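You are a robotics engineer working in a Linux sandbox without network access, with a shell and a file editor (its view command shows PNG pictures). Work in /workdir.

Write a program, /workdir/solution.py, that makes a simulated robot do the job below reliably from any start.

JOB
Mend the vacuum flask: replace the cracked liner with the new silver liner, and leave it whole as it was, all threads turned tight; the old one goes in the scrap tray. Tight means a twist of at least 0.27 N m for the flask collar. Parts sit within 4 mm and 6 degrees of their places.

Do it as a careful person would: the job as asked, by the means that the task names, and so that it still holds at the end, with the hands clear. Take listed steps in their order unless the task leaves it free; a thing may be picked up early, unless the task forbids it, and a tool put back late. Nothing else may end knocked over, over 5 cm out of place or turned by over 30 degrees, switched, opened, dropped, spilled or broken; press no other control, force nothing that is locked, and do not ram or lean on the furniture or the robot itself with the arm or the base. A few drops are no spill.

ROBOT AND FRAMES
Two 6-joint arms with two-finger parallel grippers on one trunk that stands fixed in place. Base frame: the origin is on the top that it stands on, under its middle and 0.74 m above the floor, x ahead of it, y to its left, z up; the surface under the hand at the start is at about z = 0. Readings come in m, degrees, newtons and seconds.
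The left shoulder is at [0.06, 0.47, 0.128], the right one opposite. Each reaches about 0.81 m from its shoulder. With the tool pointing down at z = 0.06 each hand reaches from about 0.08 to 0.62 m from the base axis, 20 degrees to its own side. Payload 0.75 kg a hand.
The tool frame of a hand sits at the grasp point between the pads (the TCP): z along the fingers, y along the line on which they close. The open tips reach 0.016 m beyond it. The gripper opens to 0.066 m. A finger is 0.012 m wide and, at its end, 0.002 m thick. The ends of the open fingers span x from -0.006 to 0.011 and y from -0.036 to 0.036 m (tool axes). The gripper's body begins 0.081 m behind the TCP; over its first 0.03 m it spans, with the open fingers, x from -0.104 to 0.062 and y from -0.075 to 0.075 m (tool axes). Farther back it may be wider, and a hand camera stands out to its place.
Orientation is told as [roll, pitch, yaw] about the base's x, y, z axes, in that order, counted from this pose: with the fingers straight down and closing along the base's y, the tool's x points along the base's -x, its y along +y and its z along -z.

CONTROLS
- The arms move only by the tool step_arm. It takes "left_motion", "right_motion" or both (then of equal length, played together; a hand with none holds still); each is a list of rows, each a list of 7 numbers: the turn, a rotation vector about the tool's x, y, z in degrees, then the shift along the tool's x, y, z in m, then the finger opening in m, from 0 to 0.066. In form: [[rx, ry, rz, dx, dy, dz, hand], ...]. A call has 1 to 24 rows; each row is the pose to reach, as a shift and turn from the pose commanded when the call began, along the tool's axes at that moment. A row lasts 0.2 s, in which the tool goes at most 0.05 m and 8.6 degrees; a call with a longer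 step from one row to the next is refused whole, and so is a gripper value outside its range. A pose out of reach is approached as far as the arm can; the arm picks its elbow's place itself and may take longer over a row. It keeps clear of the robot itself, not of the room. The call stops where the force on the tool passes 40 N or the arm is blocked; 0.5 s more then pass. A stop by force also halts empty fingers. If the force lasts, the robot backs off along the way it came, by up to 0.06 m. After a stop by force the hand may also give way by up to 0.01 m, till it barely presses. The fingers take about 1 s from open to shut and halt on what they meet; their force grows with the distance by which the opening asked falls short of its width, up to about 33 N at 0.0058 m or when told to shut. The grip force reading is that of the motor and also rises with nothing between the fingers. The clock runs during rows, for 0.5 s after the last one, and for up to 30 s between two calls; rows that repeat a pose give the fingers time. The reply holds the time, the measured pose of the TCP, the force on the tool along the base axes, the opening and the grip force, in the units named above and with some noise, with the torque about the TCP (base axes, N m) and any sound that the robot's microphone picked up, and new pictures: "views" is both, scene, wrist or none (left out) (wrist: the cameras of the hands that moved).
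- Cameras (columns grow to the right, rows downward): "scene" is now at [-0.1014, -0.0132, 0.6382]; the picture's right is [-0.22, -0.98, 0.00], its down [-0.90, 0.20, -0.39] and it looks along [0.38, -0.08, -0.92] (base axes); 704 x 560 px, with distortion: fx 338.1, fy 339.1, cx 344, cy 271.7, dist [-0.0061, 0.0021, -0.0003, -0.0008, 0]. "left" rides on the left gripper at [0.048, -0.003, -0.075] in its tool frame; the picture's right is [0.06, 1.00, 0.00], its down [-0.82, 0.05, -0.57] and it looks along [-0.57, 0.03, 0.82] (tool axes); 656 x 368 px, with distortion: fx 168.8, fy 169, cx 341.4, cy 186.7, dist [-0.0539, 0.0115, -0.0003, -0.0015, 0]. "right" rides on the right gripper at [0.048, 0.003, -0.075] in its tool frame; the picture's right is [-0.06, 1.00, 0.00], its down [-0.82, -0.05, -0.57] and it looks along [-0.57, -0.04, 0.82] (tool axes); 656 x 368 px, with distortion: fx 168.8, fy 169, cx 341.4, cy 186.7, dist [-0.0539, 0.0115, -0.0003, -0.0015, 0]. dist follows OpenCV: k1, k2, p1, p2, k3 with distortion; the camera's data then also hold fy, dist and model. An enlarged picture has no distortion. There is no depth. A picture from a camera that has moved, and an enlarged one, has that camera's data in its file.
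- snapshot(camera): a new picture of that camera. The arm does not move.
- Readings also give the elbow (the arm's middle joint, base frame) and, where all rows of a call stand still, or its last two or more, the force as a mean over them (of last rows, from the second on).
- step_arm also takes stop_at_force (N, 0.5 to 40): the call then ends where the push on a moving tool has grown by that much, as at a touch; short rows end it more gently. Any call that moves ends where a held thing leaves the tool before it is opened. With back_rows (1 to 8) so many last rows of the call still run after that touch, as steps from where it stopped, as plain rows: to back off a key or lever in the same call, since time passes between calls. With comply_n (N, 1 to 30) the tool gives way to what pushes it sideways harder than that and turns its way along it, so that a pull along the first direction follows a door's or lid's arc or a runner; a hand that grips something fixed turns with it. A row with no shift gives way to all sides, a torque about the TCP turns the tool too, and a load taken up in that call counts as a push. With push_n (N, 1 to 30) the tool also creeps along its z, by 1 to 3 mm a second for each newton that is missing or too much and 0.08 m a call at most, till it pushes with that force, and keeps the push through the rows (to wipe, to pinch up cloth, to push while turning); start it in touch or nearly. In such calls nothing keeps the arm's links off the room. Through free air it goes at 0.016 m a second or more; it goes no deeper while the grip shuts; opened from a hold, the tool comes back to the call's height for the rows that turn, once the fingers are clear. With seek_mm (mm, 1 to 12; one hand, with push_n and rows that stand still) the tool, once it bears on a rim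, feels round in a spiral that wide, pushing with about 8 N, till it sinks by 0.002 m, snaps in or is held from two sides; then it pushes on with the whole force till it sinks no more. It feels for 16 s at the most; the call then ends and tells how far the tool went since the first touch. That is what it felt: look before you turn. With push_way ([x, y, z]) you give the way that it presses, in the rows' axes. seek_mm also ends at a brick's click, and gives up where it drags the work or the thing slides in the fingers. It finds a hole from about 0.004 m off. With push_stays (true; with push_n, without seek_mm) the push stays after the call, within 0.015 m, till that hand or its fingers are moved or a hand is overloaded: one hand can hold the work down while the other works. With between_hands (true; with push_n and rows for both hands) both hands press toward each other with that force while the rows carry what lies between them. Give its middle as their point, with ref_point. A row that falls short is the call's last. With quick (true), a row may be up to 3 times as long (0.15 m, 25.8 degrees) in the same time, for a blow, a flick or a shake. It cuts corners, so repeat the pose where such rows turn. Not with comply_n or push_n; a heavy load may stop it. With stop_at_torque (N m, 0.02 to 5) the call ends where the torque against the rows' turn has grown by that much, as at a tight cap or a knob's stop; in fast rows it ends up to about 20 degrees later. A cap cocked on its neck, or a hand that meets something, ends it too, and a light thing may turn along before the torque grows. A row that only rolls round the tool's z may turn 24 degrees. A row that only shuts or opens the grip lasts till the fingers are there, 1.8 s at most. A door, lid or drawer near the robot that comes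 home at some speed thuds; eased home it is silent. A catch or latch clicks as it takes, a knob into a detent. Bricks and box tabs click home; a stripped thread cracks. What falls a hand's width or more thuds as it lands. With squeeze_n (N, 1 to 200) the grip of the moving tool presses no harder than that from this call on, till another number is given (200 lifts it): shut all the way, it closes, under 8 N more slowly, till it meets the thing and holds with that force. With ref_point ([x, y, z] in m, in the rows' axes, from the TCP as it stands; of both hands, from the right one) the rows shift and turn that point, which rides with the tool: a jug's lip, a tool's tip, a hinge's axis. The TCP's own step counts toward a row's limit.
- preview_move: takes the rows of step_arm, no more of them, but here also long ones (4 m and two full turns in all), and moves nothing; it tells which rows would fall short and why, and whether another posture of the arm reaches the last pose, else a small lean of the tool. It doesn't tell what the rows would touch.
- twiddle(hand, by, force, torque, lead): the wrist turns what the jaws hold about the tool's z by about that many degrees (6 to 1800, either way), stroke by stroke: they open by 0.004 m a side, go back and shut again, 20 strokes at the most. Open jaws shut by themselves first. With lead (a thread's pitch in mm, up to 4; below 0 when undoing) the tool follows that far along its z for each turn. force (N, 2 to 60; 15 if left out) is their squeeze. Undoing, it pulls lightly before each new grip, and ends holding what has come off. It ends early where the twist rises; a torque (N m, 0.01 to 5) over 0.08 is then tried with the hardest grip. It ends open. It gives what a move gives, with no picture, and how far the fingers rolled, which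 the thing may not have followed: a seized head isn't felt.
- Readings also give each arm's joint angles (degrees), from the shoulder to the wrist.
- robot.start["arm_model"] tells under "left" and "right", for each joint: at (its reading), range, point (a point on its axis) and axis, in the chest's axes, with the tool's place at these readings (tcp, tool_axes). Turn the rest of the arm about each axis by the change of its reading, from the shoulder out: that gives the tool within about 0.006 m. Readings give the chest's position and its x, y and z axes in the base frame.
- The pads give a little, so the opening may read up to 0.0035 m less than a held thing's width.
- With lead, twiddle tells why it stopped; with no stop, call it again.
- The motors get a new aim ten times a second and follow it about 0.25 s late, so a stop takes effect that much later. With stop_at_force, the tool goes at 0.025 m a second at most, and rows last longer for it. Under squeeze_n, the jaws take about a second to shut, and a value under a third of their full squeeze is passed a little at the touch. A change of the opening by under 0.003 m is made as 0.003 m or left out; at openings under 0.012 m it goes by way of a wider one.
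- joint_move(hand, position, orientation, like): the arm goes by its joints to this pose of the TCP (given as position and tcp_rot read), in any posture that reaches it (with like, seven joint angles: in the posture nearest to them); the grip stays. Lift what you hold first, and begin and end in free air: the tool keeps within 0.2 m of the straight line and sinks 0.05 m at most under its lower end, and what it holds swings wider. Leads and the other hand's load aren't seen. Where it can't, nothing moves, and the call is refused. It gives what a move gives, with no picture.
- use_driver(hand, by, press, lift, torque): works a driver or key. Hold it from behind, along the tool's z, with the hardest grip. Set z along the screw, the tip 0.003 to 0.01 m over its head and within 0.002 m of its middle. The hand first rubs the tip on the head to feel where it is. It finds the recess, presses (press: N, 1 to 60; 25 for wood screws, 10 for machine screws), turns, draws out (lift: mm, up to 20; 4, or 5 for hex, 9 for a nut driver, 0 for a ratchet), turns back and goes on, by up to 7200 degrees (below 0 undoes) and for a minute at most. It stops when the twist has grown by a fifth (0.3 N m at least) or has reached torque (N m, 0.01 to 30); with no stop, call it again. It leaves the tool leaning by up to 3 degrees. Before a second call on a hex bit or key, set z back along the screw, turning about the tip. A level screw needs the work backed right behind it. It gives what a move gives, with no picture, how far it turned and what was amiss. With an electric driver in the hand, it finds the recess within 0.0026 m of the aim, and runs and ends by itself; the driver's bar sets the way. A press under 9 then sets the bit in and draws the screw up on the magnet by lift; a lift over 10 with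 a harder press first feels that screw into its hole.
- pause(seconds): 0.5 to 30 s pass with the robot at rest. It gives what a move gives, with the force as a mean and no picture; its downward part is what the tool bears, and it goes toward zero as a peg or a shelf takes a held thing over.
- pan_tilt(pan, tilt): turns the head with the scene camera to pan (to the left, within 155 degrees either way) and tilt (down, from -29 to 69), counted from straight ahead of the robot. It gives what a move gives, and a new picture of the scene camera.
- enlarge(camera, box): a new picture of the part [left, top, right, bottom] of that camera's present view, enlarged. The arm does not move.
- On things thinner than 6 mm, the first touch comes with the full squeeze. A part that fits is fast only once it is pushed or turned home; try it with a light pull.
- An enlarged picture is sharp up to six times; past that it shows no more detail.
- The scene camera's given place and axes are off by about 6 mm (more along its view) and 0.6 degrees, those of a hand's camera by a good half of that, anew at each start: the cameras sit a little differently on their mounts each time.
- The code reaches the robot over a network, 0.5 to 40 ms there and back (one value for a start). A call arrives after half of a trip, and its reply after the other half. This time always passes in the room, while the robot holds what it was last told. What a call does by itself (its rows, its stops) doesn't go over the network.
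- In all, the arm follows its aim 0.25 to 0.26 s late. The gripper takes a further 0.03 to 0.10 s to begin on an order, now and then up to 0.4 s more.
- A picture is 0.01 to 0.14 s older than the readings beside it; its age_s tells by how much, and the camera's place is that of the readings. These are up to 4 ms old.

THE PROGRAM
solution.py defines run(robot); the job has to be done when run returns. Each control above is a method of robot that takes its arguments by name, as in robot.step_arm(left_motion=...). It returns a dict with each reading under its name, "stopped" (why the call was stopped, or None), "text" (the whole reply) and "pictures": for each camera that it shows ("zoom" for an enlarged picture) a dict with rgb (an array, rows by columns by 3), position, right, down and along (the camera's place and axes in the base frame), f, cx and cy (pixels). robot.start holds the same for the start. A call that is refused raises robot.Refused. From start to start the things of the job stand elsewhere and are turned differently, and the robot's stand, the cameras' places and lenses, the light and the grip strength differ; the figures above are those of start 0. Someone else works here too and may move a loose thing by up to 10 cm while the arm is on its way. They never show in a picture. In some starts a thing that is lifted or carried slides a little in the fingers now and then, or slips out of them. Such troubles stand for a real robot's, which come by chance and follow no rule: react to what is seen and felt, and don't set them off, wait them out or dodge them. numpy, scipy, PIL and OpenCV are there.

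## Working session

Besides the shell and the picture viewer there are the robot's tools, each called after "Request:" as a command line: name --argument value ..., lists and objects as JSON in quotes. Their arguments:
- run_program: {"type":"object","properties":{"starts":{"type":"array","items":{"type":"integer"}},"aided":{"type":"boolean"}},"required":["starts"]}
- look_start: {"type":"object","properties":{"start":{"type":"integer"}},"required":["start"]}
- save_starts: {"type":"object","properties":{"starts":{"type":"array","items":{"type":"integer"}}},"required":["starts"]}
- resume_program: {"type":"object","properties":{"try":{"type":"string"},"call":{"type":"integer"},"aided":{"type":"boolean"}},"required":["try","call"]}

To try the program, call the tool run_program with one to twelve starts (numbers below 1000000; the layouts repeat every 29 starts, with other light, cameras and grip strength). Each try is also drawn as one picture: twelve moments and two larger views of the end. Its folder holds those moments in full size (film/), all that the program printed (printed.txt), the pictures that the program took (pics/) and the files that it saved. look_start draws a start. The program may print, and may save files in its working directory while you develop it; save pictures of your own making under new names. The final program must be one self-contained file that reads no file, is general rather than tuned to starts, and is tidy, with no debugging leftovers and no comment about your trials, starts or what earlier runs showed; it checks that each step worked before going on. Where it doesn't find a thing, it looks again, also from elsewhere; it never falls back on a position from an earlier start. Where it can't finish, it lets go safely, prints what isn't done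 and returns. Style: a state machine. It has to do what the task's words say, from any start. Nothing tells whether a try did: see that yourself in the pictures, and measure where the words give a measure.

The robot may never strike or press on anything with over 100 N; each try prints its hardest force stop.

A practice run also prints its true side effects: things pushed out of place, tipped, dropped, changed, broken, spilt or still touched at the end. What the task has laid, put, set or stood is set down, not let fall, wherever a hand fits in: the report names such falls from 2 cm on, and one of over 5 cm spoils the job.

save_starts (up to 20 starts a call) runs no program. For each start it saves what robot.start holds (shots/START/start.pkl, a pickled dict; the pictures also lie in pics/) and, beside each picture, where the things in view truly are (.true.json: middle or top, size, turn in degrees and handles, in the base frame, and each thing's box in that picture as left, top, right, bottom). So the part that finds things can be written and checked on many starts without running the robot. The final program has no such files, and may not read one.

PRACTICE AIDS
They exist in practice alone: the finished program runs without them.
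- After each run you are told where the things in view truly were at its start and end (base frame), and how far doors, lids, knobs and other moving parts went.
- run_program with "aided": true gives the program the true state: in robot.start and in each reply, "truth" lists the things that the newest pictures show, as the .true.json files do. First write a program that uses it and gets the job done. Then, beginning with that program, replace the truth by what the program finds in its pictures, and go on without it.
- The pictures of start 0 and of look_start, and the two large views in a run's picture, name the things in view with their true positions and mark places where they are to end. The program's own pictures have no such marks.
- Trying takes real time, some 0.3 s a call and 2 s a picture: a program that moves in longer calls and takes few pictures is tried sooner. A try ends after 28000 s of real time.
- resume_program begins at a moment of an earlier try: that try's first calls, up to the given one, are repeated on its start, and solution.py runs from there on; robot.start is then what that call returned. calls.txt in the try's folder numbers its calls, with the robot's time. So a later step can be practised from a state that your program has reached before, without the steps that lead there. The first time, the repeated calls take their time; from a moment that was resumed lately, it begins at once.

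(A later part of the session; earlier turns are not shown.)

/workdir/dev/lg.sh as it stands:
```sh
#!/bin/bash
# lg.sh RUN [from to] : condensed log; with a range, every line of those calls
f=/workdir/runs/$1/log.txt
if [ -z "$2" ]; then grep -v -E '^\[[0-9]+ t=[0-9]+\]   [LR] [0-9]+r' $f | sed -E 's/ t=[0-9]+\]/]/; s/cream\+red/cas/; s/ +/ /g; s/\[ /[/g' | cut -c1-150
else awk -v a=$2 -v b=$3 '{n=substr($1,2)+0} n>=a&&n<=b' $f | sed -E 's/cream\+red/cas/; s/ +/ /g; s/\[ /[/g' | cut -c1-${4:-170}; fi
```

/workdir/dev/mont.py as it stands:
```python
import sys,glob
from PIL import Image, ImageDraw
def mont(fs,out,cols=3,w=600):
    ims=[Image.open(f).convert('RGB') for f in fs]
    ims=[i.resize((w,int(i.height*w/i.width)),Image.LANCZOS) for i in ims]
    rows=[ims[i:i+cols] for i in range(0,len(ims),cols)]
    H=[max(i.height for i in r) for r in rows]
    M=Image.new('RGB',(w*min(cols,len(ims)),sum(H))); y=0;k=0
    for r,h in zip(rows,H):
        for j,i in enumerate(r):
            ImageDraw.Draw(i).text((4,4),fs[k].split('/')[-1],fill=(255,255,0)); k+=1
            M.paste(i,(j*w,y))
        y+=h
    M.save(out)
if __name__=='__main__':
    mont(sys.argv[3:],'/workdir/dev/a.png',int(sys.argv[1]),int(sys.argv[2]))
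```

Request:
resume_program --try "runs/043_start1" --call 248 --aided true

```text
start 1: the program ran to its end; ended at 495 s after 75 calls; force stops 0; side effects: vf case is still touched; picture: runs/045_start1/film.png
truly, at the start (base frame, m): flask casing middle [0.212, -0.095, 0.068], turned -6.0 degrees; new silver liner middle [0.192, -0.197, 0.088], turned 172.0 degrees; flask collar middle [0.187, -0.092, 0.157], turned -6.0 degrees; flask cup middle [0.187, -0.092, 0.194], turned -6.0 degrees; scrap top [0.098, 0.218, 0.004], turned -84.0 degrees; leaflet middle [0.463, -0.01, 0.133], turned -76.0 degrees; liner holder middle [0.202, -0.3, 0.02], turned -90.0 degrees
truly, at the end (base frame, m): flask casing middle [0.153, -0.119, 0.068], turned 58.0 degrees; new silver liner middle [-0.007, -0.195, 0.088], turned -143.0 degrees; rubber seal middle [0.143, -0.144, 0.186], turned 53.0 degrees; cork middle [0.337, -0.319, 0.018], turned -36.0 degrees; flask collar middle [0.297, -0.418, 0.034], turned -143.0 degrees; flask cup middle [0.316, -0.219, 0.024], turned 25.0 degrees; cracked liner middle [0.14, -0.139, 0.1], turned 58.0 degrees; scrap top [0.098, 0.218, 0.004], turned -84.0 degrees; liner holder middle [0.202, -0.3, 0.02], turned -90.0 degrees; leaflet middle [0.463, -0.01, 0.133], turned -76.0 degrees; scrap tray middle [0.098, 0.218, 0.02], turned -84.0 degrees
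off z=218.9 Fz=-4.1 gap=39.6/3.4 rubb [141, -142, 206] sz[52, 52] t2|crac [141, -140, 100] t0
[ WARN:0@12.607] global loadsave.cpp:1063 imwrite_ Unsupported depth image for selected encoder is fallbacked to CV_8U.
 z=212.6 Fz=2.7 gap=39.6/3.6 rubb [141, -142, 199] sz[52, 52] t2|crac [141, -140, 100] t0
 z=211.4 Fz=1.7 gap=39.6/3.2 rubb [141, -142, 198] sz[52, 52] t2|crac [141, -140, 100] t0
 z=209.0 Fz=2.9 gap=39.6/3.3 rubb [141, -142, 196] sz[52, 52] t2|crac [141, -140, 100] t0
 z=207.0 Fz=6.5 gap=39.6/3.5 rubb [142, -142, 194] sz[52, 52] t2|crac [141, -140, 100] t0
round z=205.6 Fz=3.6 gap=48.4/0.1 rubb [143, -144, 188] sz[52, 52] t32|crac [141, -140, 100] t0
 z=202.4 Fz=2.5 gap=48.4/0.0 rubb [143, -144, 187] sz[52, 52] t33|crac [141, -140, 100] t0
 z=198.7 Fz=3.8 gap=48.4/0.1 rubb [143, -144, 187] sz[52, 52] t33|crac [141, -140, 100] t0
 z=195.0 Fz=2.3 gap=48.4/0.0 rubb [143, -144, 187] sz[52, 52] t33|crac [141, -140, 100] t0
down z=190.0 Fz=17.0 gap=49.3/1.8 rubb [145, -144, 186] sz[52, 52] t39|crac [141, -140, 100] t1
open z=184.2 Fz=3.6 gap=66.0/0.0 rubb [143, -145, 187] sz[52, 52] t38|crac [140, -140, 100] t0
off z=219.9 Fz=-6.3 gap=44.0/2.8 rubb [142, -140, 237] sz[52, 52] t27|crac [141, -139, 150] t2
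 z=211.9 Fz=0.6 gap=44.0/2.5 rubb [141, -140, 229] sz[52, 52] t27|crac [140, -139, 142] t1
 z=209.1 Fz=1.4 gap=44.0/2.5 rubb [141, -140, 226] sz[52, 52] t27|crac [140, -139, 139] t1
 z=206.5 Fz=2.3 gap=44.0/2.1 rubb [141, -141, 223] sz[52, 52] t27|crac [140, -139, 136] t1
 z=204.6 Fz=2.2 gap=44.0/2.8 rubb [141, -140, 221] sz[52, 52] t27|crac [140, -138, 135] t1
round z=203.7 Fz=2.7 gap=49.1/0.0 rubb [143, -143, 187] sz[52, 52] t32|crac [141, -139, 100] t1
 z=201.8 Fz=3.4 gap=49.1/0.1 rubb [143, -143, 187] sz[52, 52] t32|crac [141, -139, 100] t0
 z=198.9 Fz=2.6 gap=49.1/0.1 rubb [143, -143, 187] sz[52, 52] t32|crac [141, -139, 100] t0
 z=196.7 Fz=3.7 gap=49.1/0.0 rubb [143, -143, 187] sz[52, 52] t32|crac [141, -139, 100] t0
down z=191.5 Fz=16.4 gap=49.5/1.3 rubb [144, -143, 186] sz[52, 52] t36|crac [141, -139, 100] t1
open z=186.4 Fz=3.4 gap=66.0/0.0 rubb [143, -144, 186] sz[52, 52] t35|crac [140, -139, 100] t0
```

```bash
cd /workdir
dev/lg.sh 041_start2 148 159 150 | sed -E 's/q=\[[^]]*\]//'; echo; dev/lg.sh 041_start5 60 74 150 ; echo; dev/lg.sh 041_start7 | grep -E "handle|==|put"; dev/lg.sh 041_start8 | grep -E "handle|==|put"; dev/lg.sh 041_start6 466 491 150 | sed -E 's/q=\[([^ ]+ ){5}/q6=[/' | awk 'NR<9 || NR%3==0'
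```

```text
[148 t=263] R 18r p=[60.9 -140.5 248. ]  F=[0.8, -5.2, -3.3] Mz=0.0 gap=65.9/0 
[149 t=263] fit#30 cas+cream+cork top=[58.3 -143. 205.6] d=[-0.8 -0.1 0.9] ax=[-0.4 0.5] sup=0.71 sc=0.77
[150 t=266] R 5r p=[59.8 -139.7 226.2]  F=[0.3, 0.3, 3.4] Mz=0.0 gap=65.9/0 
[151 t=266] fit#31 cas+cream+cork top=[58.8 -142.3 204.7] d=[0.4 0.7 -0.9] ax=[-0.2 1.3] sup=0.71 sc=0.72
[152 t=268] R 4r p=[60.6 -140. 226.2]  F=[-0.2, -6.2, -4.8] Mz=-0.03 gap=65.9/0 
[153 t=269] R 4r p=[61.1 -138.7 225.9]  F=[0.4, -7.0, -4.2] Mz=0.01 gap=65.9/0 
[154 t=271] R 4r p=[60.7 -138.9 219.2]  F=[0.3, 9.0, 2.6] Mz=0.01 gap=65.9/0 
[155 t=272] R 4r p=[61.4 -140.2 213.7]  F=[0.3, 8.4, 3.9] Mz=-0.02 gap=65.9/0 
[156 t=273] R 5r p=[61.4 -139.6 207.9]  F=[0.4, -2.3, 0.8] Mz=-0.01 gap=65.9/0 
[157 t=275] R 4r p=[60.8 -140.2 202.4]  F=[0.3, 1.2, 3.2] Mz=-0.01 gap=65.9/0 
[157 t=275] > feel short -1.7 off [-0.3 -0.8 -1.7]
[158 t=276] R 1r p=[61.3 -140.4 202.4]  F=[-0.9, -1.0, 10.7] Mz=0.02 gap=47.0/30 
[159 t=277] R 1r p=[61.3 -140.2 202.2]  F=[0.7, 0.6, 3.5] Mz=-0.01 gap=65.9/0 
[159 t=277] !! TROUBLE the fingers did not close on the cork
[159 t=277] == RECOVER inside=['cracked liner', 'seal', 'collar', 'cork']
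[159 t=277] == GIVE_UP inside=['cracked liner', 'seal', 'collar', 'cork']
[159 t=277] cpu 52

[60 t=114] R 12r p=[259.4 -5.7 268.2] q=[62.9 31.4 36.9 10.3 106.1 -67.9] F=[-8.0, -13.5, -8.9] Mz=-0.07 gap=66.0/0 
[61 t=114] fit#15 cas+cream+red top=[247. 11.8 215.4] d=[1.7 6.4 -1.1] ax=[0.3 -0.3] sup=0.69 sc=0.61
[62 t=117] R 7r p=[257.5 6.3 245.3] q=[63.4 31.1 42.2 10.7 100.4 -68.5] F=[1.6, 2.9, 4.4] Mz=0.02 gap=66.0/0 
[63 t=119] R 4r p=[257.8 5.7 244.1] q=[63.5 31.5 41.6 10.4 101.1 -68. ] F=[-6.0, -13.2, -7.1] Mz=-0.01 gap=66.0/0 
[64 t=120] R 5r p=[257.8 4.5 252.2] q=[63.3 31.5 40.1 10.6 102.2 -68.2] F=[3.4, 7.9, 1.3] Mz=0.0 gap=66.0/0 
[65 t=122] R 4r p=[258.1 5.9 248.5] q=[63.3 31. 41.7 10.8 100.7 -68.3] F=[7.6, 13.7, 6.5] Mz=0.0 gap=66.0/0 
[66 t=123] R 4r p=[257.3 6.9 241.7] q=[63.5 32. 41.3 10.6 101.2 -68.3] F=[-5.3, -9.7, -3.8] Mz=0.02 gap=66.0/0 
[67 t=124] R 4r p=[259.1 5.1 246.9] q=[63.2 31.5 41.2 10.6 101.2 -68.4] F=[7.4, 15.9, 7.2] Mz=0.05 gap=66.0/0 
[68 t=126] R 4r p=[258.2 6.3 244.2] q=[63.4 31.7 41.3 10.6 101.1 -68.2] F=[-6.5, -12.4, -6.4] Mz=-0.06 gap=66.0/0 
[69 t=127] R 4r p=[258. 5.5 247.5] q=[63.4 31.7 40.6 10.6 101.8 -68.1] F=[-1.9, -4.0, -5.7] Mz=-0.05 gap=66.0/0 
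[70 t=127] fit#16 cas+cream+red top=[247.5 11.6 215.6] d=[0.5 -0.2 0.2] ax=[0.3 -0.4] sup=0.68 sc=0.61
[71 t=129] R 4r p=[257.6 8.2 244.2] q=[63.6 31.3 42.1 10.4 100. -68.2] F=[6.9, 12.7, 6.3] Mz=0.01 gap=66.0/0 
[72 t=130] R 4r p=[257.2 9.4 238.2] q=[63.6 30.4 44.7 10.5 97.8 -68.7] F=[8.0, 13.4, 6.6] Mz=0.02 gap=66.0/0 
[73 t=132] R 4r p=[255.7 10.2 232.4] q=[63.8 30. 46.6 10.5 96.3 -68.8] F=[7.1, 13.4, 6.2] Mz=0.01 gap=66.0/0 
[74 t=134] R 6r p=[254.4 11.9 228.6] q=[64. 30. 47.3 10.6 95.5 -69. ] F=[3.0, 6.4, 12.2] Mz=0.04 gap=66.0/0 
[74 t=134] > feel short 22.4 off [4. -1.1 22.2]
[74 t=134] !! TROUBLE the fingers met something on their way round the flask
[74 t=134] == RECOVER inside=['cracked liner', 'seal', 'collar', 'cork', 'cup']
[74 t=134] == GIVE_UP inside=['cracked liner', 'seal', 'collar', 'cork', 'cup']
[74 t=134] cpu 26

[0] == START inside=['cracked liner', 'seal', 'collar', 'cork', 'cup']
[2] == SURVEY inside=['cracked liner', 'seal', 'collar', 'cork', 'cup']
[6] handle 248 q=0.80
[7] == CALIBRATE inside=['cracked liner', 'seal', 'collar', 'cork', 'cup']
[16] handle 248 q=0.29
[16] handle 251 q=0.24
[16] handle 248 q=0.24
[16] handle 249 q=0.25
[17] == CALIBRATE inside=['cracked liner', 'seal', 'collar', 'cork', 'cup']
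[26] handle 247 q=0.22
[26] handle 89 q=0.06
[26] handle 117 q=0.08
[26] handle 33 q=0.23
[27] == PLAN inside=['cracked liner', 'seal', 'collar', 'cork', 'cup']
[27] == BRING_FLASK inside=['cracked liner', 'seal', 'collar', 'cork', 'cup'] station=[200. -120. 0.] 63
[49] > put short 0.6 target [200. -120. 0.]
[56] == STEADY inside=['cracked liner', 'seal', 'collar', 'cork', 'cup']
[59] handle 198 q=0.06
[59] !! TROUBLE the handle does not show
[59] == RECOVER inside=['cracked liner', 'seal', 'collar', 'cork', 'cup']
[59] == GIVE_UP inside=['cracked liner', 'seal', 'collar', 'cork', 'cup']
[0] == START inside=['cracked liner', 'seal', 'collar', 'cork', 'cup']
[2] == SURVEY inside=['cracked liner', 'seal', 'collar', 'cork', 'cup']
[6] handle 302 q=0.20
[7] == CALIBRATE inside=['cracked liner', 'seal', 'collar', 'cork', 'cup']
[16] handle 301 q=0.30
[16] handle 261 q=0.25
[16] handle 347 q=0.08
[16] handle 303 q=0.27
[17] == CALIBRATE inside=['cracked liner', 'seal', 'collar', 'cork', 'cup']
[27] handle 223 q=0.01
[27] handle 300 q=0.13
[27] handle 20 q=0.16
[27] handle 62 q=0.15
[28] == PLAN inside=['cracked liner', 'seal', 'collar', 'cork', 'cup']
[28] == BRING_FLASK inside=['cracked liner', 'seal', 'collar', 'cork', 'cup'] station=[80. -140. 0.] 52
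[51] > put short -0.3 target [80. -140. 0.]
[58] == STEADY inside=['cracked liner', 'seal', 'collar', 'cork', 'cup']
[61] handle 310 q=0.22
[61] == RECOVER inside=['cracked liner', 'seal', 'collar', 'cork', 'cup']
[61] == GIVE_UP inside=['cracked liner', 'seal', 'collar', 'cork', 'cup']
[466 t=805] fit#62 cream top=[165.9 -145. 188.5] d=[-2.9 3.1 -1.1] ax=[-0.2 0.2] sup=0.70 sc=0.68
[467 t=807] R 4r p=[167.8 -139.4 190.3] q6=[-61.5] F=[-2.0, -5.6, -3.1] Mz=-0.02 gap=65.5/0 
[468 t=808] R 4r p=[166.6 -138.8 189.5] q6=[-61.5] F=[-0.6, -4.0, -0.6] Mz=0.01 gap=65.5/0 
[469 t=810] R 4r p=[166.5 -138.6 189.6] q6=[-61.5] F=[-1.5, -4.1, -0.6] Mz=0.05 gap=65.5/0 
[470 t=811] R 4r p=[166.2 -138.5 189.1] q6=[-61. ] F=[0.9, 1.2, 2.9] Mz=-0.03 gap=65.5/0 
[471 t=813] R 1r p=[166.2 -138.6 188.7] q6=[-61. ] F=[1.3, 0.9, 9.4] Mz=0.02 gap=48.8/33 
[471 t=813] > grip_collar height -1.0
[472 t=813] R 1r p=[165.8 -138.5 188.7] q6=[-59.7] F=[1.4, 0.6, 9.3] Mz=0.49 gap=48.8/33 
[473 t=814] R 1r p=[165. -137.9 188.9] q6=[-56.8] F=[0.5, 1.7, 4.3] Mz=0.53 gap=48.8/33 
[476 t=816] R 1r p=[163.9 -137.4 188.7] q6=[-48.1] F=[-0.8, 2.2, 5.1] Mz=0.49 gap=48.8/34 
[479 t=819] R 1r p=[163.7 -137.9 188.6] q6=[-38.2] F=[-1.6, 3.1, 4.8] Mz=0.47 gap=48.1/30 
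[482 t=821] R 1r p=[162.8 -137.9 188.3] q6=[-30. ] F=[-1.7, 0.3, 5.0] Mz=0.53 gap=47.9/30 
[485 t=823] R 1r p=[161.5 -138.6 188.2] q6=[-20. ] F=[-2.8, -1.4, 9.1] Mz=0.26 gap=46.9/26 
[488 t=826] R 1r p=[161. -138.8 188.3] q6=[-11.9] F=[-2.2, 0.5, 11.3] Mz=0.53 gap=45.8/29 
[491 t=829] R 1r p=[161.1 -140.3 188.3] q6=[-0.7] F=[-4.3, -5.0, 5.1] Mz=-0.02 gap=39.3/33 
[491 t=829] == GIVE_UP inside=['new liner', 'seal', 'collar']
```

```bash
cd /workdir
python3 dev/mont.py 2 600 runs/045_start1/sq0.png runs/045_start1/sq1.png
```

```text
(no output)
```

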